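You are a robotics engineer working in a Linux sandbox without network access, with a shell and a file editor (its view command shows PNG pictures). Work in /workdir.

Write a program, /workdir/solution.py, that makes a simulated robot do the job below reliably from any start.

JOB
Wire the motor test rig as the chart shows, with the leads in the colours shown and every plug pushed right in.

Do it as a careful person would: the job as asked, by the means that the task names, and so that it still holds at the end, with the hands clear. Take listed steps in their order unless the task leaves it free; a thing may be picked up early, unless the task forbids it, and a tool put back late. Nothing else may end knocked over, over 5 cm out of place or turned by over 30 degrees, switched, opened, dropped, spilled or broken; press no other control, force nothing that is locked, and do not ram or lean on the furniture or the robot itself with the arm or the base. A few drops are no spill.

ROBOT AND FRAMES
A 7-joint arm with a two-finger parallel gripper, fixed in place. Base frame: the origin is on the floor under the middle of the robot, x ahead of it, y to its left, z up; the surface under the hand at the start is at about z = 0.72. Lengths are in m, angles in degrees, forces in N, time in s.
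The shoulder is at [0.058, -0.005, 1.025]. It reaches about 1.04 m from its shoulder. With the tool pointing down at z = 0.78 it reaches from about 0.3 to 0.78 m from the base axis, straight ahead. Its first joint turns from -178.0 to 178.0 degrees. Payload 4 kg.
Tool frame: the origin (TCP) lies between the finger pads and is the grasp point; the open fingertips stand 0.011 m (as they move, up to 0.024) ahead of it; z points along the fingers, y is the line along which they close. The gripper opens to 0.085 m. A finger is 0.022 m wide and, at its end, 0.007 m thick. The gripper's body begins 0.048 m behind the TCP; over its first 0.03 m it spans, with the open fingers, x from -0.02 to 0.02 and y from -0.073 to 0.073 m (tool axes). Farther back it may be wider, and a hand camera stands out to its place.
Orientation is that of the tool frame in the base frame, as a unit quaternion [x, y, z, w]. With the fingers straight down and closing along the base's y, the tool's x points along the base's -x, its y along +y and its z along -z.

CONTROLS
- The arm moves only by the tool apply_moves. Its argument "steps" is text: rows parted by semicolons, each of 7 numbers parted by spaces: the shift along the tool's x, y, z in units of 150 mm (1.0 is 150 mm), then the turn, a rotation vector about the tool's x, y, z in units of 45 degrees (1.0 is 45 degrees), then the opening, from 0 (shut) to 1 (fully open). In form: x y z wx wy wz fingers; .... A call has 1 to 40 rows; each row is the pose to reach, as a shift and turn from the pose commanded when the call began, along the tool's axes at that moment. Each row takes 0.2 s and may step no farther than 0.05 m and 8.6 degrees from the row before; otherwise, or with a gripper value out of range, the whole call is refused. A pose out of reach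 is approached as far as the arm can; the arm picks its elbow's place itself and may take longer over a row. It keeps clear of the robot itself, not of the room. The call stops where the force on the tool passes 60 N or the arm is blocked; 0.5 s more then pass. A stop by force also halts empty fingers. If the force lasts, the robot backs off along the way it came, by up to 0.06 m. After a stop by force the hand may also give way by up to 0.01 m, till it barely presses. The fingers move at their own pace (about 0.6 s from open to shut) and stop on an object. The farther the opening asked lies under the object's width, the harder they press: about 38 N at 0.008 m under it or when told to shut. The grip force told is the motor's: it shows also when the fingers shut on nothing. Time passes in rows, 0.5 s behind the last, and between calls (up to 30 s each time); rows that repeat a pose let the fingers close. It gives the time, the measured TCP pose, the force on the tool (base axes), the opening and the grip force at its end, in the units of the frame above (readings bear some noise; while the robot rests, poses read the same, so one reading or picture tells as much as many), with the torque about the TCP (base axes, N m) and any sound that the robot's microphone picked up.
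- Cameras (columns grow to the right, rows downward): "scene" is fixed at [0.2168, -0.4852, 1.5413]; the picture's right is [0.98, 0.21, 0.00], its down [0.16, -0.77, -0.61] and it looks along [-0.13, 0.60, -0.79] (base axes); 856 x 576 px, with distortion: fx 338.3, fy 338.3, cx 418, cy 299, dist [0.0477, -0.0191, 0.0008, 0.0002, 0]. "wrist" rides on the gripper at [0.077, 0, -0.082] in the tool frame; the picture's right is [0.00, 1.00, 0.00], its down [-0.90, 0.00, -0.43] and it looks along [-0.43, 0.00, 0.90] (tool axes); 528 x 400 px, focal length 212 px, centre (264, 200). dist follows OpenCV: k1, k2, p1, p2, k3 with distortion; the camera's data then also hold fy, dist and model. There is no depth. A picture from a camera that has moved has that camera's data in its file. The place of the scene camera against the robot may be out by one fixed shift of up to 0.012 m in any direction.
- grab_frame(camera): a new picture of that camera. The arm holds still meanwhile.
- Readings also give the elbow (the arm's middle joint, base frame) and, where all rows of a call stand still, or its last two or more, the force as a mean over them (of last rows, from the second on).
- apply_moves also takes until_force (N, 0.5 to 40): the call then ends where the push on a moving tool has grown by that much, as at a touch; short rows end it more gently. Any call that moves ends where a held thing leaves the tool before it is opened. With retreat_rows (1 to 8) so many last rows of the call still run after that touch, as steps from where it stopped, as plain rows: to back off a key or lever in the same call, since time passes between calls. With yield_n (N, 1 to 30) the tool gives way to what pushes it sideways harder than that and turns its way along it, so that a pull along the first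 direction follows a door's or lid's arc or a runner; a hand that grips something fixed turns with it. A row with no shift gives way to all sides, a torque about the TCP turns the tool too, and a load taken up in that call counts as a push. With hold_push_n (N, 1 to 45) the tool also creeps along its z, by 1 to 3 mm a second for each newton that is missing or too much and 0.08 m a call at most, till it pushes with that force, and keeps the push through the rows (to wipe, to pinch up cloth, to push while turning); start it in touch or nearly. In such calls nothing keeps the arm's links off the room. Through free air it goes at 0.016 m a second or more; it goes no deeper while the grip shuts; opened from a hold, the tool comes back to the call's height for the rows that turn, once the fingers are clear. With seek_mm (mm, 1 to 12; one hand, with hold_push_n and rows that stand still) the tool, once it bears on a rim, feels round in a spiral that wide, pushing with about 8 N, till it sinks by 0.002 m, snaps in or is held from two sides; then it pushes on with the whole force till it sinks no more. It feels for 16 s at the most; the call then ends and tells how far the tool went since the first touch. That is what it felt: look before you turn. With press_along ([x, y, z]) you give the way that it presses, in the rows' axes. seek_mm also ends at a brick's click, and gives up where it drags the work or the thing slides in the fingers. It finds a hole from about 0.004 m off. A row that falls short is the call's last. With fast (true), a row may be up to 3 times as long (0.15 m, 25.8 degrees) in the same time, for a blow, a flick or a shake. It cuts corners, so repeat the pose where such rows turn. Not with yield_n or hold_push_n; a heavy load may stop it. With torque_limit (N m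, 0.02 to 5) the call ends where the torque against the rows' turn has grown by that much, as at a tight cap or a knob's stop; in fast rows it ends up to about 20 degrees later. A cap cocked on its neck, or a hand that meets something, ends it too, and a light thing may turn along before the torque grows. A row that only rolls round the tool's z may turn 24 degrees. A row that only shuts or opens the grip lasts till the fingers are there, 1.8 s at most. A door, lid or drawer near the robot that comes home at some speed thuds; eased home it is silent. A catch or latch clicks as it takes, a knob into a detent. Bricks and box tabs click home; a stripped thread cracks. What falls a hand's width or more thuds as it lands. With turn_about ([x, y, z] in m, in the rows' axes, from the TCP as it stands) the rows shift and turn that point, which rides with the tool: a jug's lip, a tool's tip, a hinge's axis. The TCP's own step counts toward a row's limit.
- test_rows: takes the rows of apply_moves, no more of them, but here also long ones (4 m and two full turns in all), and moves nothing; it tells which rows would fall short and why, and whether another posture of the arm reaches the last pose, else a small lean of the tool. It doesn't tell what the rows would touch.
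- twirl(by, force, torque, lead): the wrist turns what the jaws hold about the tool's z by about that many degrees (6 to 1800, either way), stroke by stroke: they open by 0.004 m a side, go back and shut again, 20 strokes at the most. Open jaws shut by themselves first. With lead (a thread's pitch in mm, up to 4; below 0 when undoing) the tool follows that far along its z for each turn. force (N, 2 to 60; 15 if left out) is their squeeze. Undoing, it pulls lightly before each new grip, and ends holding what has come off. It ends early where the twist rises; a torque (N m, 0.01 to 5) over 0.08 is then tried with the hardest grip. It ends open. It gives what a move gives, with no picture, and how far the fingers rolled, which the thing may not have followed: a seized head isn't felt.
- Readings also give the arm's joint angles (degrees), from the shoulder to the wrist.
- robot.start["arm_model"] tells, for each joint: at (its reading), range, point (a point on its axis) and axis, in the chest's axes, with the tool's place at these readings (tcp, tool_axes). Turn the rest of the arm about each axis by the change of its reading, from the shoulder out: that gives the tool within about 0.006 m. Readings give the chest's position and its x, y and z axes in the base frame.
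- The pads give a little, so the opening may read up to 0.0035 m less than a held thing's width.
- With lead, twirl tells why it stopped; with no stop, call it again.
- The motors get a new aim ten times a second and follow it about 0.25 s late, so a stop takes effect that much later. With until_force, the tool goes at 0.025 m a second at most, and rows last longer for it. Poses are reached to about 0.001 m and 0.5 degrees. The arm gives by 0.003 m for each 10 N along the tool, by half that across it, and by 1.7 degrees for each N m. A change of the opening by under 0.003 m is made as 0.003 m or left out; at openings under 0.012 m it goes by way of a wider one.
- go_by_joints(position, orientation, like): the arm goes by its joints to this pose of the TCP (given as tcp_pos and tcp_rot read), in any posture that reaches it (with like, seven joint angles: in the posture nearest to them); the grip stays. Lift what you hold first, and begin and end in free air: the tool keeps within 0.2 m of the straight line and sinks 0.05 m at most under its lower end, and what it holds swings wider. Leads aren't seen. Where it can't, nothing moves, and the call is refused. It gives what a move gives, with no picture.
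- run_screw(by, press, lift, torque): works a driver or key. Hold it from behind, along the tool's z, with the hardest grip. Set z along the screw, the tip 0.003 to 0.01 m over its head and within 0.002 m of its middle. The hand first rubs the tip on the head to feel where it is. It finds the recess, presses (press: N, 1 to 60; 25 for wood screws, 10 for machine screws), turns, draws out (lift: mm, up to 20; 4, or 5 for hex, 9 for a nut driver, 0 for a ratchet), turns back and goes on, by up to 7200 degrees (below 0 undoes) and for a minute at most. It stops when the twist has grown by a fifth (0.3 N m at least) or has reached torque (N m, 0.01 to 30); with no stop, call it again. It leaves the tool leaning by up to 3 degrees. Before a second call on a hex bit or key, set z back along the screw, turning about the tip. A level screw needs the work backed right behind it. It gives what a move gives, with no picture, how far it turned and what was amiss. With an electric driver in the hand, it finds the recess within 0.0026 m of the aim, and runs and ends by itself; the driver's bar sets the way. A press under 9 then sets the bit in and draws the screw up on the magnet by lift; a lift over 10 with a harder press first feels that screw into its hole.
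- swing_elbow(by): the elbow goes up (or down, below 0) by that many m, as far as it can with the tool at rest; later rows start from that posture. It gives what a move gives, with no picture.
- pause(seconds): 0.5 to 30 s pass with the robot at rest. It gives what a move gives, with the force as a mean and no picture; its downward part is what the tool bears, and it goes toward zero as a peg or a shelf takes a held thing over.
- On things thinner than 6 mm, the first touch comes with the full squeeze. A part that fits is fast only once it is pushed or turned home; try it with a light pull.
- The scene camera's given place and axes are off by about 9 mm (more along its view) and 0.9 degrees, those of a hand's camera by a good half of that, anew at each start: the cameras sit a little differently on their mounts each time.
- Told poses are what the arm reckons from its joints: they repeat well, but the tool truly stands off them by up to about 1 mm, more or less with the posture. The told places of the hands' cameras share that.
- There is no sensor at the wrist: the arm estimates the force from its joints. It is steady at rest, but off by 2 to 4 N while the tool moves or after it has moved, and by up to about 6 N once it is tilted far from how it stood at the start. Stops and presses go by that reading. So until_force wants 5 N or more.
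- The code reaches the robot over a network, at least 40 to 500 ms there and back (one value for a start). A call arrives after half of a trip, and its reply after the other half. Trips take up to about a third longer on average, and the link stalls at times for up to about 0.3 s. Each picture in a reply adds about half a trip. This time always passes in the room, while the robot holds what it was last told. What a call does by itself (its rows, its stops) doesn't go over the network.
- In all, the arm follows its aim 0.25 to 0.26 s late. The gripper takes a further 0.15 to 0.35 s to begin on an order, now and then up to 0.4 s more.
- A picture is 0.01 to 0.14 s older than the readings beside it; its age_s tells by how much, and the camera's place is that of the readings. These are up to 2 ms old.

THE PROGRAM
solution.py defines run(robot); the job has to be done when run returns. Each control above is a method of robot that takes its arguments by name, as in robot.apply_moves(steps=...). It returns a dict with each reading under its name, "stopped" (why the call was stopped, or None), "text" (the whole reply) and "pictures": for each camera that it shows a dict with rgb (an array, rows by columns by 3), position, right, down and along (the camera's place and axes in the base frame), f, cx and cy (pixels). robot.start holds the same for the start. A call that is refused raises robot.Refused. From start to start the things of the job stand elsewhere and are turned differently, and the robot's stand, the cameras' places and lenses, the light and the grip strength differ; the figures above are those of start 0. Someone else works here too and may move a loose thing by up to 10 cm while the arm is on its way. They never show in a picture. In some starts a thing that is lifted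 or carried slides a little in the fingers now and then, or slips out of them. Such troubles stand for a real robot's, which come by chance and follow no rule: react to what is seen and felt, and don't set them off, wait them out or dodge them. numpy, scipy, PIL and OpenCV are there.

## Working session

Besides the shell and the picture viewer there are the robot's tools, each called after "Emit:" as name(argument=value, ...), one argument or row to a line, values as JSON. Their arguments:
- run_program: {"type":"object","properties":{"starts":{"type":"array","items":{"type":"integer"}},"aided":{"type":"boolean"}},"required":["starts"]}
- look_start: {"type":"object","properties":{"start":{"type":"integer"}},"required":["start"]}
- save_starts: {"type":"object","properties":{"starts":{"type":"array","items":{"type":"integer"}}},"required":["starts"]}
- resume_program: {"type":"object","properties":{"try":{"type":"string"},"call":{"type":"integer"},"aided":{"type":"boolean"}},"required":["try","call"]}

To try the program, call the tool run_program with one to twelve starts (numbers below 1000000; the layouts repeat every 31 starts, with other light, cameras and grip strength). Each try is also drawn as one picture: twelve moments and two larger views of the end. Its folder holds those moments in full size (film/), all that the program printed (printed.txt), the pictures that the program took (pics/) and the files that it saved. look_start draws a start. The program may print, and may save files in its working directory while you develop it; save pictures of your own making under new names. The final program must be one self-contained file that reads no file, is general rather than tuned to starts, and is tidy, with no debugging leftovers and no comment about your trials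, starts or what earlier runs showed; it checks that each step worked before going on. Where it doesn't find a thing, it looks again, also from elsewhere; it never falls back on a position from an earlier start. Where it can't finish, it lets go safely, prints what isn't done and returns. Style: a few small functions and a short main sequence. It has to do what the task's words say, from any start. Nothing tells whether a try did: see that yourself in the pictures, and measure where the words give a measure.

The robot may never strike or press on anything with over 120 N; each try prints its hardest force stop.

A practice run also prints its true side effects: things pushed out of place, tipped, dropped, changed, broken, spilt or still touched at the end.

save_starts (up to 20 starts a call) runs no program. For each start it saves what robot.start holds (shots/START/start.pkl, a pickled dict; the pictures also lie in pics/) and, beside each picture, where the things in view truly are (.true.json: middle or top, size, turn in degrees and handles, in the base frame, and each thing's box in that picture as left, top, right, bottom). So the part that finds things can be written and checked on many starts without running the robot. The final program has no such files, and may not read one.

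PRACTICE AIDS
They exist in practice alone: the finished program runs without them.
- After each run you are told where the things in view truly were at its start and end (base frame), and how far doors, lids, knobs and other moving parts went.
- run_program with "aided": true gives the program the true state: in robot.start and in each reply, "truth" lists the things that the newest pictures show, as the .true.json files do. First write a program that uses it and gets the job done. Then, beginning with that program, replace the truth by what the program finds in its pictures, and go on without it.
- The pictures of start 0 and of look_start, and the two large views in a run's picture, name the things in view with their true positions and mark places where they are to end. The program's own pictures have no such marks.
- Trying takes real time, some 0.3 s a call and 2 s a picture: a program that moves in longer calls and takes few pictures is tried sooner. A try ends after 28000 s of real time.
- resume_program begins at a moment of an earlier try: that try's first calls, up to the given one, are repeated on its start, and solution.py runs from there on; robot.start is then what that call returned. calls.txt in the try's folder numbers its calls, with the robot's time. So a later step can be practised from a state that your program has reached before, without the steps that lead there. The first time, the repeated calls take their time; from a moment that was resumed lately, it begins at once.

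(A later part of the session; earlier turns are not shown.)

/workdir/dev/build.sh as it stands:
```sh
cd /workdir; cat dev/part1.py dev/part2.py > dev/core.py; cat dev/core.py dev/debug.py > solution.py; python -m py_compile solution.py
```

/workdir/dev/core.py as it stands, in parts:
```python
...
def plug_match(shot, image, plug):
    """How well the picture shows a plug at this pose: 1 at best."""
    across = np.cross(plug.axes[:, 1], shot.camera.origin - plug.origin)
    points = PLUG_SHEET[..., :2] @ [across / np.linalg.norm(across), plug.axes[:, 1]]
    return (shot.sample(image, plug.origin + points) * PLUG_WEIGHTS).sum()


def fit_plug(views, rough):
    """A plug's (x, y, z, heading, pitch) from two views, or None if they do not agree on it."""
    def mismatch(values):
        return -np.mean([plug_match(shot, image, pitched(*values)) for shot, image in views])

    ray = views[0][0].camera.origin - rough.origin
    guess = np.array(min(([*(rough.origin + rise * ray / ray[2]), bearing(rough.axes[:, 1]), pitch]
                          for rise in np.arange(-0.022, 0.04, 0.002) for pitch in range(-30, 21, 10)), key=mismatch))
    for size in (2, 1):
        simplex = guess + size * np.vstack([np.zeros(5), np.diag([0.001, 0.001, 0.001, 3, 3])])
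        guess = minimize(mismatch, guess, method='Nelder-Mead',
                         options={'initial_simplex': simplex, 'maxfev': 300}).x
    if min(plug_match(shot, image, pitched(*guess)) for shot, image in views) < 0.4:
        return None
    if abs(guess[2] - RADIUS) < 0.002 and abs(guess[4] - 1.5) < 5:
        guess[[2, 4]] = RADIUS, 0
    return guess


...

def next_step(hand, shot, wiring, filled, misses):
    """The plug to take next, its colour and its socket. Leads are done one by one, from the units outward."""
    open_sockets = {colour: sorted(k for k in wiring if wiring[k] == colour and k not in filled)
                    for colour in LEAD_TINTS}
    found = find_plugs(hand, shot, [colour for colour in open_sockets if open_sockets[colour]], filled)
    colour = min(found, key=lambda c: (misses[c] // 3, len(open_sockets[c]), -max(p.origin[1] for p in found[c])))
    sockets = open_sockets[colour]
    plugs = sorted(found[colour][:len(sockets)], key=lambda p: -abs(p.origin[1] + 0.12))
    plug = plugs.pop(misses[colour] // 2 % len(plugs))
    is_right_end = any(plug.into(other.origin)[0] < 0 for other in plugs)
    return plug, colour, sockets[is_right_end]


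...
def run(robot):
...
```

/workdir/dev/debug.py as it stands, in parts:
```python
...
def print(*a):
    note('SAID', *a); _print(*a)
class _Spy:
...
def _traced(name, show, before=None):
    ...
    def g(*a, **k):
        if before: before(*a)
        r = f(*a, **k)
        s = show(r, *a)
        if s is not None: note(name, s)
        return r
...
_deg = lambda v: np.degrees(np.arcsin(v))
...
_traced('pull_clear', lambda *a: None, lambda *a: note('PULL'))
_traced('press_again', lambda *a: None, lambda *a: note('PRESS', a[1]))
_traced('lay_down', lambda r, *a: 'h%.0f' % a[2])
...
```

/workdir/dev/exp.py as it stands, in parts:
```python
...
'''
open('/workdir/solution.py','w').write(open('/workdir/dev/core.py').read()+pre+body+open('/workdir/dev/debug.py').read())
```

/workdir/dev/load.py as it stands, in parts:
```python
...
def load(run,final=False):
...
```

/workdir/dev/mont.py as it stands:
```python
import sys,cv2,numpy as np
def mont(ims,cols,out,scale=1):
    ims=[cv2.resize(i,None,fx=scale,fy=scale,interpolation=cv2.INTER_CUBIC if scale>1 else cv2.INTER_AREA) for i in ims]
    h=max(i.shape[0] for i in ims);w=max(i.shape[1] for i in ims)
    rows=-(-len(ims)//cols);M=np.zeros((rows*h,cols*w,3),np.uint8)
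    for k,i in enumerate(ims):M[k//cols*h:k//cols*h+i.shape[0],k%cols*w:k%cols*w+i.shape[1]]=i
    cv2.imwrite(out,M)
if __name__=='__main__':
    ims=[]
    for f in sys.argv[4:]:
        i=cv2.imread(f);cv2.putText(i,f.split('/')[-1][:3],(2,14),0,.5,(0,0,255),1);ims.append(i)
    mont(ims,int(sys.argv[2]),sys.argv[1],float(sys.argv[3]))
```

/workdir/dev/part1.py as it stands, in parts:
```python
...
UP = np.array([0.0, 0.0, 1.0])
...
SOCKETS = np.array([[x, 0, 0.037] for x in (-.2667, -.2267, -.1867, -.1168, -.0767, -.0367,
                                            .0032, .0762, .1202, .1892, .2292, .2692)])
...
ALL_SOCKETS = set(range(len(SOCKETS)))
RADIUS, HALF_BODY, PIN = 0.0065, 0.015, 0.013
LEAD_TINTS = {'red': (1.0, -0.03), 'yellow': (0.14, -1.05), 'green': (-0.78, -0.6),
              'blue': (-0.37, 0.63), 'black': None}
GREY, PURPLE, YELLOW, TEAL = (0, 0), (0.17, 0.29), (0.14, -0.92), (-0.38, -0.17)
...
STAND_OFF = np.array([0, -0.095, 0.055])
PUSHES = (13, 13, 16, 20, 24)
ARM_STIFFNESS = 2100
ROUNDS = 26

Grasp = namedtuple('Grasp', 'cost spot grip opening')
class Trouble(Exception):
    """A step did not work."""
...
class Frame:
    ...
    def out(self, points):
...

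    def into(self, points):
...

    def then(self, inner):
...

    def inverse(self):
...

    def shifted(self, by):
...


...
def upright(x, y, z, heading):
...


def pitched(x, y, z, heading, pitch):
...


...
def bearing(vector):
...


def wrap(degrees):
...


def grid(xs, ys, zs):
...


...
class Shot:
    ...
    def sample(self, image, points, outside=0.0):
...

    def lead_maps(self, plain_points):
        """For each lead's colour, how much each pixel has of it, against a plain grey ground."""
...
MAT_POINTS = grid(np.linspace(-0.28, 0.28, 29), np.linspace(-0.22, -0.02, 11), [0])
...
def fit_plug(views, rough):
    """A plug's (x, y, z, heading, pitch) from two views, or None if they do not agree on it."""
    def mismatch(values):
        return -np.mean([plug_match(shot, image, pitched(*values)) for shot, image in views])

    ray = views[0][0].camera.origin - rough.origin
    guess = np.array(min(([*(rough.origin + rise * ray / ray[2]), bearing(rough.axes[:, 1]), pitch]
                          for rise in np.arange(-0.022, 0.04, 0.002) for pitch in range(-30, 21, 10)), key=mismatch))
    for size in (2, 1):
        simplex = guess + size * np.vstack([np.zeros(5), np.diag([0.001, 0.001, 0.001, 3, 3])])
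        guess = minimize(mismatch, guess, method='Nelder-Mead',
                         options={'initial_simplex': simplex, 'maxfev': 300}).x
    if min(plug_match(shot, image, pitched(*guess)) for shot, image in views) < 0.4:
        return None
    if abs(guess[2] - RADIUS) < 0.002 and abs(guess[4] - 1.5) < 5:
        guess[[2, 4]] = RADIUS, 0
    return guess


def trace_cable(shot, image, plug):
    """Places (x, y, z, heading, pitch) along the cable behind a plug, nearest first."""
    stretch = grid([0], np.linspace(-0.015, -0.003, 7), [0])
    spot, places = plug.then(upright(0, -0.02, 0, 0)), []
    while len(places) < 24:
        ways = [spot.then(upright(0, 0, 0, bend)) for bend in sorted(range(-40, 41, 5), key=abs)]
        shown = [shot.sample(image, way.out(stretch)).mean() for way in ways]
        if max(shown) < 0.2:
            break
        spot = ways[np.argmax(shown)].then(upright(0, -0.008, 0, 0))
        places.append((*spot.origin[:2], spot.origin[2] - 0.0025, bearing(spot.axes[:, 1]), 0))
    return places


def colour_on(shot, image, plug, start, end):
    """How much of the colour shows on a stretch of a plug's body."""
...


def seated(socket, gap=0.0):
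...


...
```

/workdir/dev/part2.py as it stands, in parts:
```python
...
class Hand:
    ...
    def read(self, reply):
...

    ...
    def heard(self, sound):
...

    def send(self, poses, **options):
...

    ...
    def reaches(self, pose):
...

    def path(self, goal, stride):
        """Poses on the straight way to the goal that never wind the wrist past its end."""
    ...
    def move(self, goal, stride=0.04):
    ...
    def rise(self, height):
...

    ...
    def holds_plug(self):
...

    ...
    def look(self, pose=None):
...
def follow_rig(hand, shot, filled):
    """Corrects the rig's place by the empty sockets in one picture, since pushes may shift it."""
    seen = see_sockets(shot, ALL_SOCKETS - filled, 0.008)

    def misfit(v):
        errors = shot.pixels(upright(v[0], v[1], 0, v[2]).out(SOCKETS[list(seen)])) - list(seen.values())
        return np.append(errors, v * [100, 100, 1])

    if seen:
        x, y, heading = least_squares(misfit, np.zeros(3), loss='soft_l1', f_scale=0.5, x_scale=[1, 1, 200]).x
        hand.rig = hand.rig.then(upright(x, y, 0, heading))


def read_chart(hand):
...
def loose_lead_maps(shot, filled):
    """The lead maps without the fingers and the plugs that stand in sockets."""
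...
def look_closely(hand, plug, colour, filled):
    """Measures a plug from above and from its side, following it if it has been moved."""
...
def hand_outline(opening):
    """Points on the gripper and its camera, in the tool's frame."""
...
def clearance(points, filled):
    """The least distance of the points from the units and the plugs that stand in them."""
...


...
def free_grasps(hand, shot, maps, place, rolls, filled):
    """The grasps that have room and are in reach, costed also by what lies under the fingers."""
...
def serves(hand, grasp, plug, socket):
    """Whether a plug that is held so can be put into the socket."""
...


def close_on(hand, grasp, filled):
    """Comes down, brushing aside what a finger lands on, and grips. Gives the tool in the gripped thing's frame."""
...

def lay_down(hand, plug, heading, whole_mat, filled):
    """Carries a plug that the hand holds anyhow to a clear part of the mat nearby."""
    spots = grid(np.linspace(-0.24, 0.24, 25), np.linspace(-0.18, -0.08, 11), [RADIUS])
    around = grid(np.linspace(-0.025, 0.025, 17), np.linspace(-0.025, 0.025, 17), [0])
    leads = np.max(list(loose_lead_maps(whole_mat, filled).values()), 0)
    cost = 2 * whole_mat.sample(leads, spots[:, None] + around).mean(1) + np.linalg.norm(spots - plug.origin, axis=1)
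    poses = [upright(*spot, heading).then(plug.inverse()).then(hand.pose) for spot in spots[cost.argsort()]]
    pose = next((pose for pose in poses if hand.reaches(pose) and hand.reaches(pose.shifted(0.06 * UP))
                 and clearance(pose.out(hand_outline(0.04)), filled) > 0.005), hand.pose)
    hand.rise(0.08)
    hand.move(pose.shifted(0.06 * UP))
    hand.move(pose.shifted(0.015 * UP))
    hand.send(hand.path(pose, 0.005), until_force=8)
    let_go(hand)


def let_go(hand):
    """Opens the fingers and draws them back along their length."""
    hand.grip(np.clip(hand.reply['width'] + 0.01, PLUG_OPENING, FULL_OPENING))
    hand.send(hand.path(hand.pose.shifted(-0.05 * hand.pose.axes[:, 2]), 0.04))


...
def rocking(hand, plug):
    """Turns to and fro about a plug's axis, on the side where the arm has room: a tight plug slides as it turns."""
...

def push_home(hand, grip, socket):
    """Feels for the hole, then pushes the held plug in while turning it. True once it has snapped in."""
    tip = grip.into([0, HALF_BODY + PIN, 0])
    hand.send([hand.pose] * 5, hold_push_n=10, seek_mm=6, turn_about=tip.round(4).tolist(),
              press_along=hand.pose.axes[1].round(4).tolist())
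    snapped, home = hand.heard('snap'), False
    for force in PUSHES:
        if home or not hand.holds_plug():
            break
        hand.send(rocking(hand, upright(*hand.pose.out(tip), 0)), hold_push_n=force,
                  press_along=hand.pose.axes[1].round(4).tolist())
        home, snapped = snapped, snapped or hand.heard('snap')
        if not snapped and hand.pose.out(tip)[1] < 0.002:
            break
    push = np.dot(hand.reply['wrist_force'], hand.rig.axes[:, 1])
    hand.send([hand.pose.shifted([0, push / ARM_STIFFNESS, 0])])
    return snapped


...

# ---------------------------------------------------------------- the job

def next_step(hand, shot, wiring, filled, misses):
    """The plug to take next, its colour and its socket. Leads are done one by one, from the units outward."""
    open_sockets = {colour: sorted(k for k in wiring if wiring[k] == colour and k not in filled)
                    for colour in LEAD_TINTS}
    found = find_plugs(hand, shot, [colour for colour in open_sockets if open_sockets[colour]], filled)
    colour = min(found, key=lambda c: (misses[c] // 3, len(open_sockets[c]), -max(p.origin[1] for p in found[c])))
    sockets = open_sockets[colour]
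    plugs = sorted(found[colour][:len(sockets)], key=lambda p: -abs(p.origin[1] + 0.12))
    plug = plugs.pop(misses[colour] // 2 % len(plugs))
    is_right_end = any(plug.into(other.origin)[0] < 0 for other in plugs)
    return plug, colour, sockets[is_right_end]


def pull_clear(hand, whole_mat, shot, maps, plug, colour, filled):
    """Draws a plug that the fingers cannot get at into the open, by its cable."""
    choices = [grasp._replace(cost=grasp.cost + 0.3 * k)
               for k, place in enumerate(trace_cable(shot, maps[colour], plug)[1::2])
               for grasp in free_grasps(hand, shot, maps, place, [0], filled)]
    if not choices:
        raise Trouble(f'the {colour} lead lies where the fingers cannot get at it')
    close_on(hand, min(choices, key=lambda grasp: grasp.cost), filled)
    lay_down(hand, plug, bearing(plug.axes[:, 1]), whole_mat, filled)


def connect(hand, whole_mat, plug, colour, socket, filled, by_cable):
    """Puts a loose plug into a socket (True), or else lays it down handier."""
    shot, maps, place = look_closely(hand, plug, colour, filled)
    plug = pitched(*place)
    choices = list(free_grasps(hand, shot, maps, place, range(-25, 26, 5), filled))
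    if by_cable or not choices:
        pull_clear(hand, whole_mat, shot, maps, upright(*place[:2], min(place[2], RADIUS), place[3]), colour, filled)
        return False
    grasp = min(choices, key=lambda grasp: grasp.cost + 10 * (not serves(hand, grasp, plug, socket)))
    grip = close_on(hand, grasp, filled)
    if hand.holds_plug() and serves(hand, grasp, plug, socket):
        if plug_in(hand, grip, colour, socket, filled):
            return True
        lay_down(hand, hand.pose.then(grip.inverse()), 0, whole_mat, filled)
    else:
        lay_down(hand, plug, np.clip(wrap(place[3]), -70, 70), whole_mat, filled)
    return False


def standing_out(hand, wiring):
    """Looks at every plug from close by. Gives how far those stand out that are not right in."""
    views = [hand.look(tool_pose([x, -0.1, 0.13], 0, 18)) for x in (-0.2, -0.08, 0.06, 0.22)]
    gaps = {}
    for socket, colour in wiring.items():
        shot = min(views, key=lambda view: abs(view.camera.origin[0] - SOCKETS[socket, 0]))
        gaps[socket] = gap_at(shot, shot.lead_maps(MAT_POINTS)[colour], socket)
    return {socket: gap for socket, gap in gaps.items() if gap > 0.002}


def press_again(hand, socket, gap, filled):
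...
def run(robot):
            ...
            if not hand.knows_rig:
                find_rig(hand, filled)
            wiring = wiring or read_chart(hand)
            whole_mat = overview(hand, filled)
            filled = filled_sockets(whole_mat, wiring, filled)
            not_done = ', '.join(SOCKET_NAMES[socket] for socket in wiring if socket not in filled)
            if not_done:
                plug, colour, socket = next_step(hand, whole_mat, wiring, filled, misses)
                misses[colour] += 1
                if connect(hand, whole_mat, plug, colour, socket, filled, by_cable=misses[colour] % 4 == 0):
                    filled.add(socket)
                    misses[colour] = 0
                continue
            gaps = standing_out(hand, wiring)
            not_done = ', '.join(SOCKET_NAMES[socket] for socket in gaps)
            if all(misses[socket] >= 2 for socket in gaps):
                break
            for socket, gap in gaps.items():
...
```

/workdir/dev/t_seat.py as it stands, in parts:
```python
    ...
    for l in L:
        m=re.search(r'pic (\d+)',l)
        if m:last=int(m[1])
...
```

View /workdir/v/a.png

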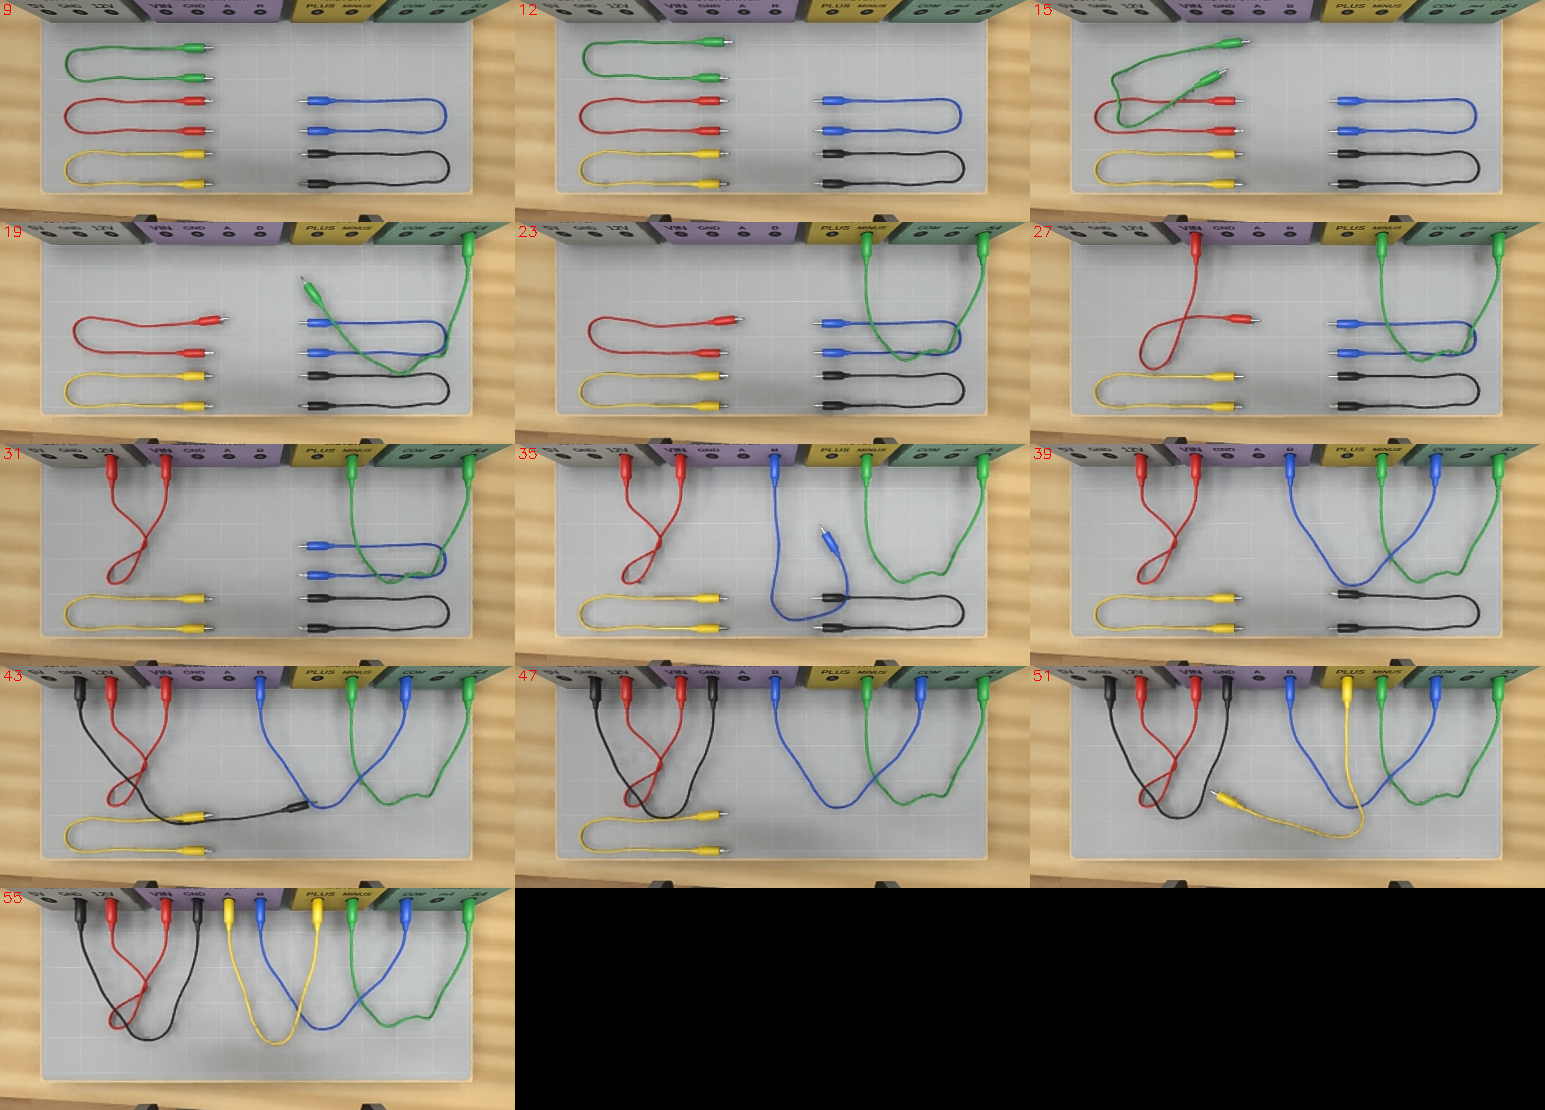

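```bash
cd /workdir && python - <<'EOF'
import re
p=open('dev/part1.py').read()
p=p.replace("""    if abs(guess[2] - RADIUS) < 0.002 and abs(guess[4] - 1.5) < 5:
""","""    if -0.004 < guess[2] - RADIUS < 0.002 and abs(guess[4]) < 17:
""")
p=p.replace("RADIUS, HALF_BODY, PIN = 0.0065, 0.015, 0.013\n","RADIUS, HALF_BODY, PIN = 0.0065, 0.015, 0.013\nPIN_TIP = np.array([0, HALF_BODY + PIN, 0])\n")
p=p.replace("PUSHES = (13, 13, 16, 20, 24)\n","PUSHES = (13, 13, 16, 20, 24)\nDEEPEST_PUSH = 0.021\nWORST_GRASPS = (2.5, 7, 7, 0)\n")
open('dev/part1.py','w').write(p)
s=open('dev/part2.py').read()
a=s.index('def lay_down');b=s.index('def let_go')
s=s[:a]+'''def clear_spots(whole_mat, near, filled):
    """Places for a plug on the mat, the clearest and nearest first."""
    spots = grid(np.linspace(-0.24, 0.24, 25), np.linspace(-0.2, -0.08, 13), [RADIUS])
    around = grid(np.linspace(-0.025, 0.025, 17), np.linspace(-0.025, 0.025, 17), [0])
    leads = np.max(list(loose_lead_maps(whole_mat, filled).values()), 0)
    cost = 2 * whole_mat.sample(leads, spots[:, None] + around).mean(1) + np.linalg.norm(spots - near, axis=1)
    return spots[cost.argsort()]


def set_down(hand, poses, lift, filled):
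    """Carries what the hand holds to the first pose that has room, unless its lead catches, and lets go."""
    goal = next((pose for pose in poses if hand.reaches(pose) and hand.reaches(pose.shifted(lift * UP))
                 and clearance(pose.out(hand_outline(0.04)), filled) > 0.005), hand.pose)
    high = max(goal.origin[2] + lift - hand.pose.origin[2], 0)
    for pose in (hand.pose.shifted(high * UP), goal.shifted(lift * UP), goal):
        hand.send(hand.path(pose, 0.01)[:40], until_force=8)
        if hand.reply['stopped']:
            break
    let_go(hand)


def lay_down(hand, plug, heading, whole_mat, filled):
    """Lays a plug that the hand holds anyhow on a clear part of the mat nearby."""
    grip = plug.inverse().then(hand.pose)
    spots = clear_spots(whole_mat, plug.origin, filled)
    set_down(hand, [upright(*spot, heading).then(grip) for spot in spots], 0.04, filled)


'''+s[b:]
a=s.index('def push_home');b=s.index('# ---------------------------------------------------------------- the job')
s=s[:a]+'''def level(hand, grip, socket):
    """Levels a plug about its tip, as the height at which it found the hole tells its droop. Gives the true grip."""
    x, y, z = hand.pose.out(grip.into(PIN_TIP))
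    droop = np.clip(np.degrees((z - SOCKETS[socket, 2]) / PIN_TIP[1]), -12, 12)
    if abs(droop) < 3:
        return grip
    grip = pitched(0, 0, 0, 0, droop).then(grip)
    hand.send(hand.path(upright(x, y - PIN_TIP[1], z - np.radians(droop) * PIN_TIP[1], 0).then(grip), 0.002))
    return grip


def push_home(hand, grip, socket):
    """Feels for the hole, then pushes the held plug in while turning it. True once it has snapped in."""
    hand.send([hand.pose] * 5, hold_push_n=10, seek_mm=6, turn_about=grip.into(PIN_TIP).round(4).tolist(),
              press_along=hand.pose.axes[1].round(4).tolist())
    snapped, home = hand.heard('snap'), False
    if not snapped and hand.pose.out(grip.into(PIN_TIP))[1] > 0.002:
        grip = level(hand, grip, socket)
        snapped = hand.heard('snap')
    for force in PUSHES:
        hand.send(rocking(hand, upright(*hand.pose.out(grip.into(PIN_TIP)), 0)), hold_push_n=force,
                  press_along=hand.pose.axes[1].round(4).tolist())
        home, snapped = snapped, snapped or hand.heard('snap')
        if home or not hand.holds_plug() or not 0.002 < hand.pose.out(grip.into(PIN_TIP))[1] < DEEPEST_PUSH:
            break
    ease_off(hand)
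    return snapped


def ease_off(hand):
    push = np.dot(hand.reply['wrist_force'], hand.rig.axes[:, 1])
    hand.send([hand.pose.shifted([0, push / ARM_STIFFNESS, 0])])


def comes_out(hand):
    """Pulls lightly on the held plug. False if the socket keeps it."""
    hand.send(hand.path(hand.pose.shifted([0, -0.035, 0]), 0.001), until_force=7)
    if not hand.reply['stopped']:
        return True
    ease_off(hand)
    return False


def plug_in(hand, grip, colour, socket, filled):
    """Carries the held plug to the socket and pushes it home. False if it does not go in."""
    home = seated(socket).then(grip)
    hand.rise(0.1)
    shot = hand.look(home.shifted(STAND_OFF))
    held = hand.pose.then(grip.inverse())
    if not hand.holds_plug() or colour_on(shot, shot.lead_maps(MAT_POINTS)[colour], held, 0.006, 0.012) < 0.3:
        return False
    if not follow_rig(hand, shot, filled):
        return False
    ready = home.shifted([0, -PIN - 0.006, 0])
    hand.move(ready.shifted([0, -0.005, 0.03]))
    hand.move(ready, 0.015)
    if not push_home(hand, grip, socket) and comes_out(hand):
        return False
    let_go(hand)
    return True


'''+s[b:]
s=s.replace('''    """Corrects the rig's place by the empty sockets in one picture, since pushes may shift it."""''','''    """Corrects the rig's place by the empty sockets in one picture, as pushes may shift it. False if none shows."""''')
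s=s.replace('''        hand.rig = hand.rig.then(upright(x, y, 0, heading))
''','''        hand.rig = hand.rig.then(upright(x, y, 0, heading))
    return bool(seen)
''')
s=s.replace("key=lambda p: -abs(p.origin[1] + 0.12))","key=lambda p: p.origin[1])")
a=s.index('def pull_clear');b=s.index('def standing_out')
s=s[:a]+'''def pull_clear(hand, whole_mat, shot, maps, plug, colour, filled):
    """Drags a plug that the fingers cannot get at into the open, by its cable. False if that is out of reach too."""
    choices = [(grasp.cost + 20 * length, length, grasp)
               for length, place in trace_cable(shot, maps[colour], plug)[1::2]
               for grasp in free_grasps(hand, shot, maps, place, [0], filled)]
    if not choices:
        return False
    _, length, grasp = min(choices, key=lambda choice: choice[0])
    close_on(hand, grasp, filled)
    ways = clear_spots(whole_mat, plug.out([0, -0.05, 0]), filled)[:, :2] - plug.origin[:2]
    goals = [plug.origin[:2] + way * (1 + length / np.hypot(*way)) for way in ways if np.hypot(*way) > 0.04]
    set_down(hand, [hand.pose.shifted([x, y, RADIUS] - grasp.spot.origin) for x, y in goals
                    if abs(x) < 0.3 and -0.235 < y < -0.07], 0.025, filled)
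    return True


def connect(hand, whole_mat, plug, colour, socket, filled, worst_grasp):
    """Puts a loose plug into a socket (True), or else lays it down handier."""
    shot, maps, place = look_closely(hand, plug, colour, filled)
    plug, on_ground = pitched(*place), upright(*place[:2], min(place[2], RADIUS), place[3])
    choices = list(free_grasps(hand, shot, maps, place, range(-25, 26, 5), filled))
    if (all(grasp.cost > worst_grasp for grasp in choices)
            and pull_clear(hand, whole_mat, shot, maps, on_ground, colour, filled)):
        return False
    if not choices:
        raise Trouble(f'the {colour} lead lies where the fingers cannot get at it')
    grasp = min(choices, key=lambda grasp: grasp.cost + 10 * (not serves(hand, grasp, plug, socket)))
    grip = close_on(hand, grasp, filled)
    if hand.reply['width'] < RADIUS:
        let_go(hand)
    elif not (hand.holds_plug() and serves(hand, grasp, plug, socket)):
        lay_down(hand, plug, np.clip(wrap(place[3]), -70, 70), whole_mat, filled)
    elif plug_in(hand, grip, colour, socket, filled):
        return True
    else:
        lay_down(hand, hand.pose.then(grip.inverse()), 0, whole_mat, filled)
    return False


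'''+s[b:]
s=s.replace('''                misses[colour] += 1
                if connect(hand, whole_mat, plug, colour, socket, filled, by_cable=misses[colour] % 4 == 0):''','''                worst_grasp = WORST_GRASPS[misses[colour] % len(WORST_GRASPS)]
                misses[colour] += 1
                if connect(hand, whole_mat, plug, colour, socket, filled, worst_grasp):''')
open('dev/part2.py','w').write(s)
p=open('dev/part1.py').read()
p=p.replace('"""Places (x, y, z, heading, pitch) along the cable behind a plug, nearest first."""','"""The length of cable from a plug\'s middle to each of some places (x, y, z, heading, pitch) along it."""')
p=p.replace("""        places.append((*spot.origin[:2], spot.origin[2] - 0.0025, bearing(spot.axes[:, 1]), 0))
    return places""","""        places.append((*spot.origin[:2], spot.origin[2] - 0.0025, bearing(spot.axes[:, 1]), 0))
    return [(0.028 + 0.008 * k, place) for k, place in enumerate(places)]""")
open('dev/part1.py','w').write(p)
d=open('dev/debug.py').read()
d=d.replace("_traced('press_again'","_traced('level', lambda r, h, g, s: None if r is g else (_G.__setitem__(0, r) or '%.0f' % (_deg(r.axes[2, 0]) - _deg(g.axes[2, 0]))))\n_traced('comes_out', lambda r, *a: r)\n_traced('press_again'")
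open('dev/debug.py','w').write(d)
EOF
sh dev/build.sh; cat dev/load.py dev/exp.py dev/x2.py
```

```text
import sys,pickle,glob,json,cv2,numpy as np
sys.path.insert(0,'/workdir/dev')
from core import *
from mont import mont
np.set_printoptions(precision=1,suppress=True,linewidth=200)
def load(run,final=False):
    L=pickle.load(open(f'/workdir/runs/{run}/looks.pkl','rb'))
    files=sorted(glob.glob(f'/workdir/runs/{run}/pics/*_wrist.png'),key=lambda f:int(f.split('/')[-1].split('_')[0]))
    out={}
    for l in L:
        if l['n']>=len(files):break
        f=files[l['n']];d=json.load(open(f[:-3]+'json'));d['rgb']=cv2.imread(f)[...,::-1].copy()
        s=Shot(d);s.told=Frame(*l['told']);m=L[-1] if final else l
        s.rig=Frame(*m['rig']);s.mount=m['mount'];s.place(s.rig,s.mount);s.finger_row=l['row'];s.tool=s.rig.inverse().then(Frame(*l['tool']));s.file=f
        out[l['n']]=s
    return out
def bgr(a):return np.ascontiguousarray(np.clip(a,0,255)[...,::-1].astype(np.uint8))
def top(s,z=RADIUS,step=.001,x=(-.36,.36),y=(.02,-.28)):
    return bgr(s.sample(s.rgb,sheet(np.arange(*x,step),np.arange(*y,-step),z)))
import sys,pickle,numpy as np
run,body=sys.argv[1],open(sys.argv[2]).read()
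l=pickle.load(open(f"/workdir/runs/{run}/looks.pkl","rb"))[int(sys.argv[3]) if len(sys.argv)>3 else -1]
pre=f'''
def start_hand(robot):
    robot.start.setdefault('arm_model', {{'point': [0,[.058,-.005,0]]}})
    robot.start.setdefault('chest position', [0,0,1.025])
    hand = Hand(robot); hand.rig = Frame({l['rig'][0].tolist()}, {l['rig'][1].tolist()}); hand.mount_error = np.array({l['mount'].tolist()})
    return hand
'''
open('/workdir/solution.py','w').write(open('/workdir/dev/core.py').read()+pre+body+open('/workdir/dev/debug.py').read())
def tell(hand, *a):
    print(*a, 't%.1f' % hand.reply['time'], hand.pose.origin*1000, 'l%.1f' % np.degrees(np.arcsin(hand.pose.axes[2,0])), hand.reply['wrist_force'] @ hand.rig.axes, hand.reply.get('heard') or '', hand.reply['stopped'])
    return hand.reply.get('heard')
def run(robot):
    hand = start_hand(robot); hand.opening = 0
    tip = hand.pose.axes.T @ [0,.033,-.0223]
    hand.send([hand.pose]*5, hold_push_n=10, seek_mm=6, turn_about=tip.round(4).tolist(), press_along=hand.pose.axes[1].round(4).tolist())
    tell(hand)
    for x in range(4):
        hand.send([Frame(hand.pose.origin, turn('y', a) @ hand.pose.axes) for a in [6,12,6,0,-6,-12,-6,0]*2], hold_push_n=13, turn_about=tip.round(4).tolist(), press_along=hand.pose.axes[1].round(4).tolist())
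        tell(hand, 'twist')
    hand.send([hand.pose.shifted([0,-.006,0])]); tell(hand)
    hand.grip(.024); tell(hand)
    hand.move(hand.pose.shifted(-0.05 * hand.pose.axes[:, 2]))
```

```bash
cd /workdir && sed -i 's/for spot in spots\], 0.04, filled)/for spot in spots], 0.05, filled)/' dev/part2.py && sh dev/build.sh && grep -h follow_rig runs/021*/log.txt | tr -d '\n' | sed 's/follow_rig//g' | cut -c1-900
```

```text
 [0.3 0.1] [-0.4  0.2] [0.2 0. ] [0.1 0.2] [0.1 0.2] [-0.2 -0.1] [0.2 0.4] [-0.1 -0.1] [-0.   0.4] [0.1 0.1] [ 0.1 -0. ] [-0.1  0.4] [ 0.1 -0.3] [0.1 0.4] [-0.1 -0. ] [-0.2  0.3] [-0.1 -0.1] [-0.3  0.6] [ 0.3 -0.1] [-0.2  0.2] [ 0.1 -0.2] [ 0.  -0.1] [-0.1  0.1] [0.1 0.6] [-0.1  0.1] [ 0.3 -0.2] [-0.2  0.2] [-0.1  0.4] [-0.   0.2] [ 0.3 -0. ] [-0.4  0.1] [ 0.2 -0. ] [0.1 1.1] [0.3 0.1] [-0.2 -0.3] [-0.1  0.1] [0.1 0.5] [0.  0.6] [-0.2  0.2] [-0. -0.] [ 0.3 -0. ] [-0.4  0.4]
```

Emit:
run_program(
  starts=[17,20,1,3,4,5],
)

```text
start 17: the program ran to its end; ended at 518 s after 295 calls; force stops 0; side effects: none; picture: runs/022_start17/film.png
truly, at the start (base frame, m): red test lead middle [0.393, 0.382, 0.742]; red plug middle [0.464, 0.29, 0.746], turned 48.0 degrees; red plug middle [0.492, 0.321, 0.746], turned 48.0 degrees; black test lead middle [0.633, 0.067, 0.742]; black plug middle [0.533, 0.128, 0.746], turned 48.0 degrees; black plug middle [0.561, 0.16, 0.746], turned 48.0 degrees; yellow test lead middle [0.343, 0.327, 0.742]; yellow plug middle [0.415, 0.235, 0.746], turned 48.0 degrees; yellow plug middle [0.443, 0.266, 0.746], turned 48.0 degrees; green test lead middle [0.442, 0.437, 0.742]; green plug middle [0.514, 0.345, 0.746], turned 48.0 degrees; green plug middle [0.542, 0.376, 0.746], turned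 48.0 degrees; blue test lead middle [0.682, 0.123, 0.742]; blue plug middle [0.583, 0.183, 0.746], turned 48.0 degrees; blue plug middle [0.611, 0.215, 0.746], turned 48.0 degrees
truly, at the end (base frame, m): red test lead middle [0.46, 0.4, 0.763]; red plug middle [0.536, 0.422, 0.776], turned 138.0 degrees; red plug middle [0.484, 0.469, 0.776], turned 138.0 degrees; black test lead middle [0.436, 0.367, 0.76]; black plug middle [0.454, 0.496, 0.776], turned -41.0 degrees; black plug middle [0.566, 0.396, 0.776], turned 138.0 degrees; yellow test lead middle [0.563, 0.249, 0.759]; yellow plug middle [0.679, 0.293, 0.776], turned 139.0 degrees; yellow plug middle [0.595, 0.369, 0.776], turned 139.0 degrees; green test lead middle [0.693, 0.138, 0.757]; green plug middle [0.823, 0.164, 0.776], turned 139.0 degrees; green plug middle [0.712, 0.264, 0.776], turned 139.0 degrees; blue test lead middle [0.625, 0.204, 0.759]; blue plug middle [0.625, 0.342, 0.776], turned -41.0 degrees; blue plug middle [0.764, 0.218, 0.776], turned 137.0 degrees; test rig board middle [0.573, 0.292, 0.787], turned -42.0 degrees

start 20: the program ran to its end; ended at 505 s after 289 calls; force stops 0; side effects: none; picture: runs/022_start20/film.png
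truly, at the start (base frame, m): red test lead middle [0.285, 0.417, 0.742]; red plug middle [0.356, 0.324, 0.746], turned 47.0 degrees; red plug middle [0.384, 0.355, 0.746], turned 47.0 degrees; black test lead middle [0.521, 0.1, 0.742]; black plug middle [0.423, 0.162, 0.746], turned 47.0 degrees; black plug middle [0.451, 0.193, 0.746], turned 47.0 degrees; yellow test lead middle [0.235, 0.363, 0.742]; yellow plug middle [0.306, 0.27, 0.746], turned 47.0 degrees; yellow plug middle [0.334, 0.301, 0.746], turned 47.0 degrees; green test lead middle [0.336, 0.472, 0.742]; green plug middle [0.406, 0.379, 0.746], turned 47.0 degrees; green plug middle [0.434, 0.41, 0.746], turned 47.0 degrees; blue test lead middle [0.571, 0.155, 0.742]; blue plug middle [0.473, 0.217, 0.746], turned 47.0 degrees; blue plug middle [0.501, 0.247, 0.746], turned 47.0 degrees
truly, at the end (base frame, m): red test lead middle [0.328, 0.413, 0.757]; red plug middle [0.429, 0.456, 0.776], turned 138.0 degrees; red plug middle [0.377, 0.503, 0.776], turned 137.0 degrees; black test lead middle [0.323, 0.407, 0.761]; black plug middle [0.348, 0.53, 0.776], turned -42.0 degrees; black plug middle [0.458, 0.429, 0.776], turned -40.0 degrees; yellow test lead middle [0.454, 0.282, 0.758]; yellow plug middle [0.571, 0.325, 0.776], turned 138.0 degrees; yellow plug middle [0.488, 0.402, 0.776], turned 138.0 degrees; green test lead middle [0.583, 0.168, 0.757]; green plug middle [0.713, 0.195, 0.776], turned 138.0 degrees; green plug middle [0.603, 0.295, 0.776], turned 139.0 degrees; blue test lead middle [0.516, 0.236, 0.759]; blue plug middle [0.517, 0.375, 0.776], turned -41.0 degrees; blue plug middle [0.654, 0.249, 0.776], turned 136.0 degrees; test rig board middle [0.464, 0.325,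 0.787], turned -43.0 degrees

start 1: the program ran to its end; ended at 580 s after 323 calls; force stops 0; side effects: none; picture: runs/022_start1/film.png
truly, at the start (base frame, m): red test lead middle [0.332, 0.303, 0.742]; red plug middle [0.4, 0.209, 0.746], turned 46.0 degrees; red plug middle [0.429, 0.239, 0.746], turned 46.0 degrees; black test lead middle [0.562, -0.019, 0.742]; black plug middle [0.464, 0.045, 0.746], turned 46.0 degrees; black plug middle [0.493, 0.076, 0.746], turned 46.0 degrees; yellow test lead middle [0.281, 0.25, 0.742]; yellow plug middle [0.349, 0.155, 0.746], turned 46.0 degrees; yellow plug middle [0.378, 0.186, 0.746], turned 46.0 degrees; green test lead middle [0.383, 0.357, 0.742]; green plug middle [0.452, 0.262, 0.746], turned 46.0 degrees; green plug middle [0.481, 0.293, 0.746], turned 46.0 degrees; blue test lead middle [0.613, 0.035, 0.742]; blue plug middle [0.515, 0.099, 0.746], turned 46.0 degrees; blue plug middle [0.545, 0.129, 0.746], turned 46.0 degrees
truly, at the end (base frame, m): red test lead middle [0.376, 0.297, 0.757]; red plug middle [0.476, 0.339, 0.776], turned 137.0 degrees; red plug middle [0.426, 0.388, 0.776], turned 136.0 degrees; black test lead middle [0.37, 0.292, 0.762]; black plug middle [0.397, 0.415, 0.776], turned -43.0 degrees; black plug middle [0.505, 0.312, 0.776], turned -43.0 degrees; yellow test lead middle [0.499, 0.164, 0.759]; yellow plug middle [0.616, 0.206, 0.776], turned 137.0 degrees; yellow plug middle [0.534, 0.284, 0.776], turned 135.0 degrees; green test lead middle [0.625, 0.049, 0.757]; green plug middle [0.755, 0.073, 0.776], turned 137.0 degrees; green plug middle [0.648, 0.176, 0.776], turned 137.0 degrees; blue test lead middle [0.56, 0.117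, 0.759]; blue plug middle [0.563, 0.256, 0.776], turned -43.0 degrees; blue plug middle [0.697, 0.128, 0.776], turned -43.0 degrees; test rig board middle [0.509, 0.208, 0.787], turned -44.0 degrees

start 3: the program ran to its end; ended at 578 s after 311 calls; force stops 0; side effects: none; picture: runs/022_start3/film.png
truly, at the start (base frame, m): red test lead middle [0.332, 0.3, 0.742]; red plug middle [0.4, 0.206, 0.746], turned 46.0 degrees; red plug middle [0.429, 0.236, 0.746], turned 46.0 degrees; black test lead middle [0.56, -0.023, 0.742]; black plug middle [0.463, 0.042, 0.746], turned 46.0 degrees; black plug middle [0.492, 0.072, 0.746], turned 46.0 degrees; yellow test lead middle [0.28, 0.247, 0.742]; yellow plug middle [0.348, 0.152, 0.746], turned 46.0 degrees; yellow plug middle [0.378, 0.182, 0.746], turned 46.0 degrees; green test lead middle [0.383, 0.354, 0.742]; green plug middle [0.451, 0.259, 0.746], turned 46.0 degrees; green plug middle [0.48, 0.289, 0.746], turned 46.0 degrees; blue test lead middle [0.611, 0.031, 0.742]; blue plug middle [0.514, 0.095, 0.746], turned 46.0 degrees; blue plug middle [0.543, 0.125, 0.746], turned 46.0 degrees; test rig board middle [0.508, 0.203, 0.787], turned -44.0 degrees
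truly, at the end (base frame, m): red test lead middle [0.401, 0.313, 0.763]; red plug middle [0.476, 0.336, 0.776], turned 136.0 degrees; red plug middle [0.426, 0.384, 0.776], turned 136.0 degrees; black test lead middle [0.375, 0.283, 0.758]; black plug middle [0.397, 0.412, 0.776], turned -43.0 degrees; black plug middle [0.505, 0.308, 0.776], turned -43.0 degrees; yellow test lead middle [0.498, 0.161, 0.759]; yellow plug middle [0.615, 0.202, 0.776], turned 137.0 degrees; yellow plug middle [0.534, 0.28, 0.776], turned 135.0 degrees; green test lead middle [0.623, 0.046, 0.757]; green plug middle [0.754, 0.068, 0.776], turned 137.0 degrees; green plug middle [0.647, 0.171, 0.776], turned 137.0 degrees; blue test lead middle [0.558, 0.115, 0.76]; blue plug middle [0.563, 0.252, 0.776], turned -43.0 degrees; blue plug middle [0.696, 0.123, 0.776], turned 135.0 degrees; test rig board middle [0.509, 0.204, 0.787], turned -44.0 degrees

start 4: the program ran to its end; ended at 680 s after 300 calls; force stops 0; side effects: none; picture: runs/022_start4/film.png
truly, at the start (base frame, m): red test lead middle [0.404, 0.285, 0.742]; red plug middle [0.481, 0.198, 0.746], turned 51.0 degrees; red plug middle [0.507, 0.23, 0.746], turned 51.0 degrees; black test lead middle [0.662, -0.015, 0.742]; black plug middle [0.559, 0.04, 0.746], turned 51.0 degrees; black plug middle [0.585, 0.073, 0.746], turned 51.0 degrees; yellow test lead middle [0.358, 0.228, 0.742]; yellow plug middle [0.435, 0.14, 0.746], turned 51.0 degrees; yellow plug middle [0.461, 0.173, 0.746], turned 51.0 degrees; green test lead middle [0.45, 0.343, 0.742]; green plug middle [0.527, 0.255, 0.746], turned 51.0 degrees; green plug middle [0.553, 0.288, 0.746], turned 51.0 degrees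; blue test lead middle [0.708, 0.043, 0.742]; blue plug middle [0.605, 0.098, 0.746], turned 51.0 degrees; blue plug middle [0.631, 0.131, 0.746], turned 51.0 degrees
truly, at the end (base frame, m): red test lead middle [0.449, 0.284, 0.757]; red plug middle [0.545, 0.334, 0.776], turned 142.0 degrees; red plug middle [0.49, 0.378, 0.776], turned 141.0 degrees; black test lead middle [0.443, 0.278, 0.76]; black plug middle [0.459, 0.403, 0.776], turned -38.0 degrees; black plug middle [0.576, 0.309, 0.776], turned -38.0 degrees; yellow test lead middle [0.584, 0.161, 0.759]; yellow plug middle [0.696, 0.214, 0.776], turned 142.0 degrees; yellow plug middle [0.608, 0.284, 0.776], turned 143.0 degrees; green test lead middle [0.719, 0.058, 0.757]; green plug middle [0.846, 0.094, 0.776], turned 142.0 degrees; green plug middle [0.73, 0.186, 0.776], turned 143.0 degrees; blue test lead middle [0.647, 0.121, 0.759]; blue plug middle [0.639, 0.259, 0.776], turned -37.0 degrees; blue plug middle [0.784, 0.143, 0.776], turned -38.0 degrees; test rig board middle [0.59, 0.206, 0.787], turned -39.0 degrees

start 5: the program ran to its end; ended at 525 s after 300 calls; force stops 0; side effects: none; picture: runs/022_start5/film.png
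truly, at the start (base frame, m): red test lead middle [0.358, 0.415, 0.742]; red plug middle [0.426, 0.321, 0.746], turned 46.0 degrees; red plug middle [0.455, 0.351, 0.746], turned 46.0 degrees; black test lead middle [0.586, 0.092, 0.742]; black plug middle [0.489, 0.157, 0.746], turned 46.0 degrees; black plug middle [0.518, 0.187, 0.746], turned 46.0 degrees; yellow test lead middle [0.306, 0.362, 0.742]; yellow plug middle [0.374, 0.267, 0.746], turned 46.0 degrees; yellow plug middle [0.404, 0.298, 0.746], turned 46.0 degrees; green test lead middle [0.409, 0.469, 0.742]; green plug middle [0.477, 0.374, 0.746], turned 46.0 degrees; green plug middle [0.506, 0.404, 0.746], turned 46.0 degrees; blue test lead middle [0.637, 0.146, 0.742]; blue plug middle [0.54, 0.21, 0.746], turned 46.0 degrees; blue plug middle [0.569, 0.24, 0.746], turned 46.0 degrees
truly, at the end (base frame, m): red test lead middle [0.423, 0.432, 0.763]; red plug middle [0.502, 0.451, 0.776], turned 136.0 degrees; red plug middle [0.452, 0.499, 0.776], turned 136.0 degrees; black test lead middle [0.401, 0.398, 0.758]; black plug middle [0.423, 0.527, 0.776], turned -43.0 degrees; black plug middle [0.531, 0.423, 0.776], turned -44.0 degrees; yellow test lead middle [0.525, 0.275, 0.759]; yellow plug middle [0.641, 0.316, 0.776], turned 137.0 degrees; yellow plug middle [0.56, 0.395, 0.776], turned 136.0 degrees; green test lead middle [0.648, 0.16, 0.757]; green plug middle [0.78, 0.182, 0.776], turned 137.0 degrees; green plug middle [0.673, 0.286, 0.776], turned 137.0 degrees; blue test lead middle [0.583, 0.229, 0.76]; blue plug middle [0.588, 0.367, 0.776], turned -43.0 degrees; blue plug middle [0.722, 0.238, 0.776], turned 135.0 degrees; test rig board middle [0.535, 0.319, 0.787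], turned -44.0 degrees
```

```bash
cd /workdir && cat > dev/odd.py <<'EOF'
import sys,subprocess,re
out=subprocess.run(['python','/workdir/dev/brief.py',sys.argv[1]],capture_output=True,text=True).stdout
for l in out.split('\n'):
    if l.startswith('=='):print(l);continue
    if not l.strip():continue
    if re.match(r'p\d+#\d+ n10 ',l) and '|' not in l:
        g=[float(x.split(':')[1]) for x in l.split()[2:]];print(' '.join(l.split()[:2]),'gaps',min(g),max(g));continue
    if l.startswith(' |J'):
        if 'SAID' in l:print(l)
        continue
    plain=re.fullmatch(r'p\d+#\d+ n\d \w+ \d+ \[[^]]*\] \|h-?\d+ r-?0 l\d+ o24 \$[01]\.\d \|dz[-01]+\.\d w1[12]\.\d \|seek\[[^]]*\]\*?( \|level -?\d)?( 1[36]:\S+)*( 20:[\d.]+)?( \|J)?',l)
    if not plain or '*' not in l:print(l[:300])
EOF
python dev/odd.py 022
```

```text
== 022_start1
p37#202 n7 black 4 [47 -172 5 -77 -17] |h-77 r0 l15 o24 $0.2 |dz0.3 w11.9 |seek[1 2.3 5] |level 10 13:4.3 13:4.3 16:4.5 20:5.2 24:7.1 |comes_out True |lay_down h0
p53#310 n10 gaps -1.5 -0.5
== 022_start17
p17#78 n2 red 3 [-83 -159 6 -88 0] |h-88 r0 l15 o19 $0.7 |dz1.3 w11.7 |seek[0 10.0 -1] 13:14.7* 13:15.3
p45#257 n9 black 4 [60 -173 6 -72 0] |h-72 r0 l15 o24 $0.8 |dz3.3 w12.1 |seek[-1 14.4 -1]* 13:16.3
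p49#282 n10 gaps -2.0 0.0
== 022_start20
p45#252 n9 black 4 [59 -173 6 -71 0] |h-71 r0 l15 o24 $0.8 |dz3.1 w12.3 |seek[1 11.8 -2]* 13:13.3
p49#276 n10 gaps -2.0 -0.5
== 022_start3
p21#114 n3 red 2 [64 -99 9 -96 10] |h-96 r0 l15 o24 $0.4 |dz0.7 w11.8 |seek[-0 7.1 5] |level 11 13:12.8 13:13.9 16:16.1* 20:16.4
p49#298 n10 gaps -2.0 -0.5
== 022_start4
p9#28 n0 green 11 [-88 -79 9 -91 4] |h-91 r0 l20 o24 $0.3 |dz0.3 w12.0 |seek[1 4.6 4] |level 8 13:8.6 13:10.4 16:13.3 20:15.8* 24:15.9
p49#287 n10 gaps -2.0 -0.5
== 022_start5
p49#287 n10 gaps -1.5 0.0
```

```bash
cd /workdir && cat > dev/t_flat.py <<'EOF'
import sys;sys.path.insert(0,'/workdir/dev')
from load import *
import re,os
for d in sorted(glob.glob('/workdir/runs/02[12]_*')):
    run=os.path.basename(d);S=load(run);L=open(d+'/log.txt').read().split('\n');pic=None;filled=set()
    for i,l in enumerate(L):
        m=re.search(r'pic (\d+)',l)
        if m:pic=int(m[1])
        if l.startswith('overview'):filled=set(eval(l[9:]))
        if l.startswith('next_step'):colour=l.split()[1]
        if l.startswith('fit_plug ['):
            v=np.array([float(x) for x in l[10:l.index(']')].split()])
            dz=None
            for k in L[i+1:]:
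                if k.startswith('overview'):break
                if k.startswith('pushed seek'):dz=float(k[k.rindex('[')+1:-1].split()[2]);break
            views=[(S[n],loose_lead_maps(S[n],filled)[colour]) for n in (pic-1,pic)]
            f=lambda x:-np.mean([plug_match(s,im,pitched(*x)) for s,im in views])
            g=v*[.001,.001,.001,1,1]
            def opt(f,g,st):
                for size in (2,1):
                    r=minimize(f,g,method='Nelder-Mead',options={'initial_simplex':g+size*np.vstack([np.zeros(len(g)),np.diag(st)]),'maxfev':300});g=r.x
                return r
            a=opt(f,g,[.001,.001,.001,3,3]);b=opt(lambda x:f([x[0],x[1],RADIUS,x[2],0]),g[[0,1,3]],[.001,.001,3])
            if abs(a.x[2]-RADIUS)>.0015 or abs(a.x[4])>9 or b.fun-a.fun>.025:
                print(run[2:],pic,colour,'used z%d p%d'%(v[2],v[4]),'free z%.1f p%.0f m%.2f'%(a.x[2]*1000,a.x[4],-a.fun),'flat loses %.3f'%(b.fun-a.fun),'dz',dz)
EOF
python dev/t_flat.py
```

```text
1_start15 35 black used z4 p3 free z4.3 p3 m0.78 flat loses 0.018 dz -1.2
1_start15 39 black used z5 p10 free z4.6 p10 m0.79 flat loses 0.023 dz 1.9
1_start17 46 black used z6 p0 free z8.0 p0 m0.62 flat loses 0.003 dz None
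1_start17 53 black used z8 p16 free z8.5 p17 m0.80 flat loses 0.000 dz 5.5
1_start17 65 black used z9 p-21 free z9.2 p-22 m0.80 flat loses 0.117 dz -2.8
1_start2 21 green used z6 p-11 free z6.4 p-10 m0.90 flat loses 0.012 dz -4.2
1_start2 33 blue used z6 p0 free z8.2 p4 m0.88 flat loses 0.009 dz -0.6
1_start20 30 blue used z8 p10 free z8.1 p11 m0.88 flat loses 0.001 dz 5.9
1_start20 34 blue used z6 p-9 free z5.8 p-9 m0.87 flat loses 0.004 dz -6.8
1_start20 38 blue used z10 p-23 free z10.3 p-24 m0.88 flat loses 0.185 dz -2.3
2_start1 39 black used z5 p-17 free z5.2 p-17 m0.82 flat loses 0.010 dz 4.9
2_start1 43 black used z6 p0 free z4.8 p-7 m0.81 flat loses 0.007 dz -1.0
2_start20 31 blue used z6 p0 free z5.4 p-9 m0.87 flat loses 0.004 dz -0.5
2_start20 47 black used z6 p0 free z6.8 p18 m0.81 flat loses 0.008 dz -1.5
2_start3 23 red used z9 p10 free z9.3 p11 m0.86 flat loses 0.007 dz 5.4
2_start3 31 blue used z6 p0 free z4.6 p-11 m0.86 flat loses 0.007 dz -0.7
2_start3 35 black used z6 p0 free z4.9 p1 m0.81 flat loses 0.007 dz -0.9
2_start4 11 green used z9 p4 free z8.5 p7 m0.87 flat loses 0.004 dz 4.1
```

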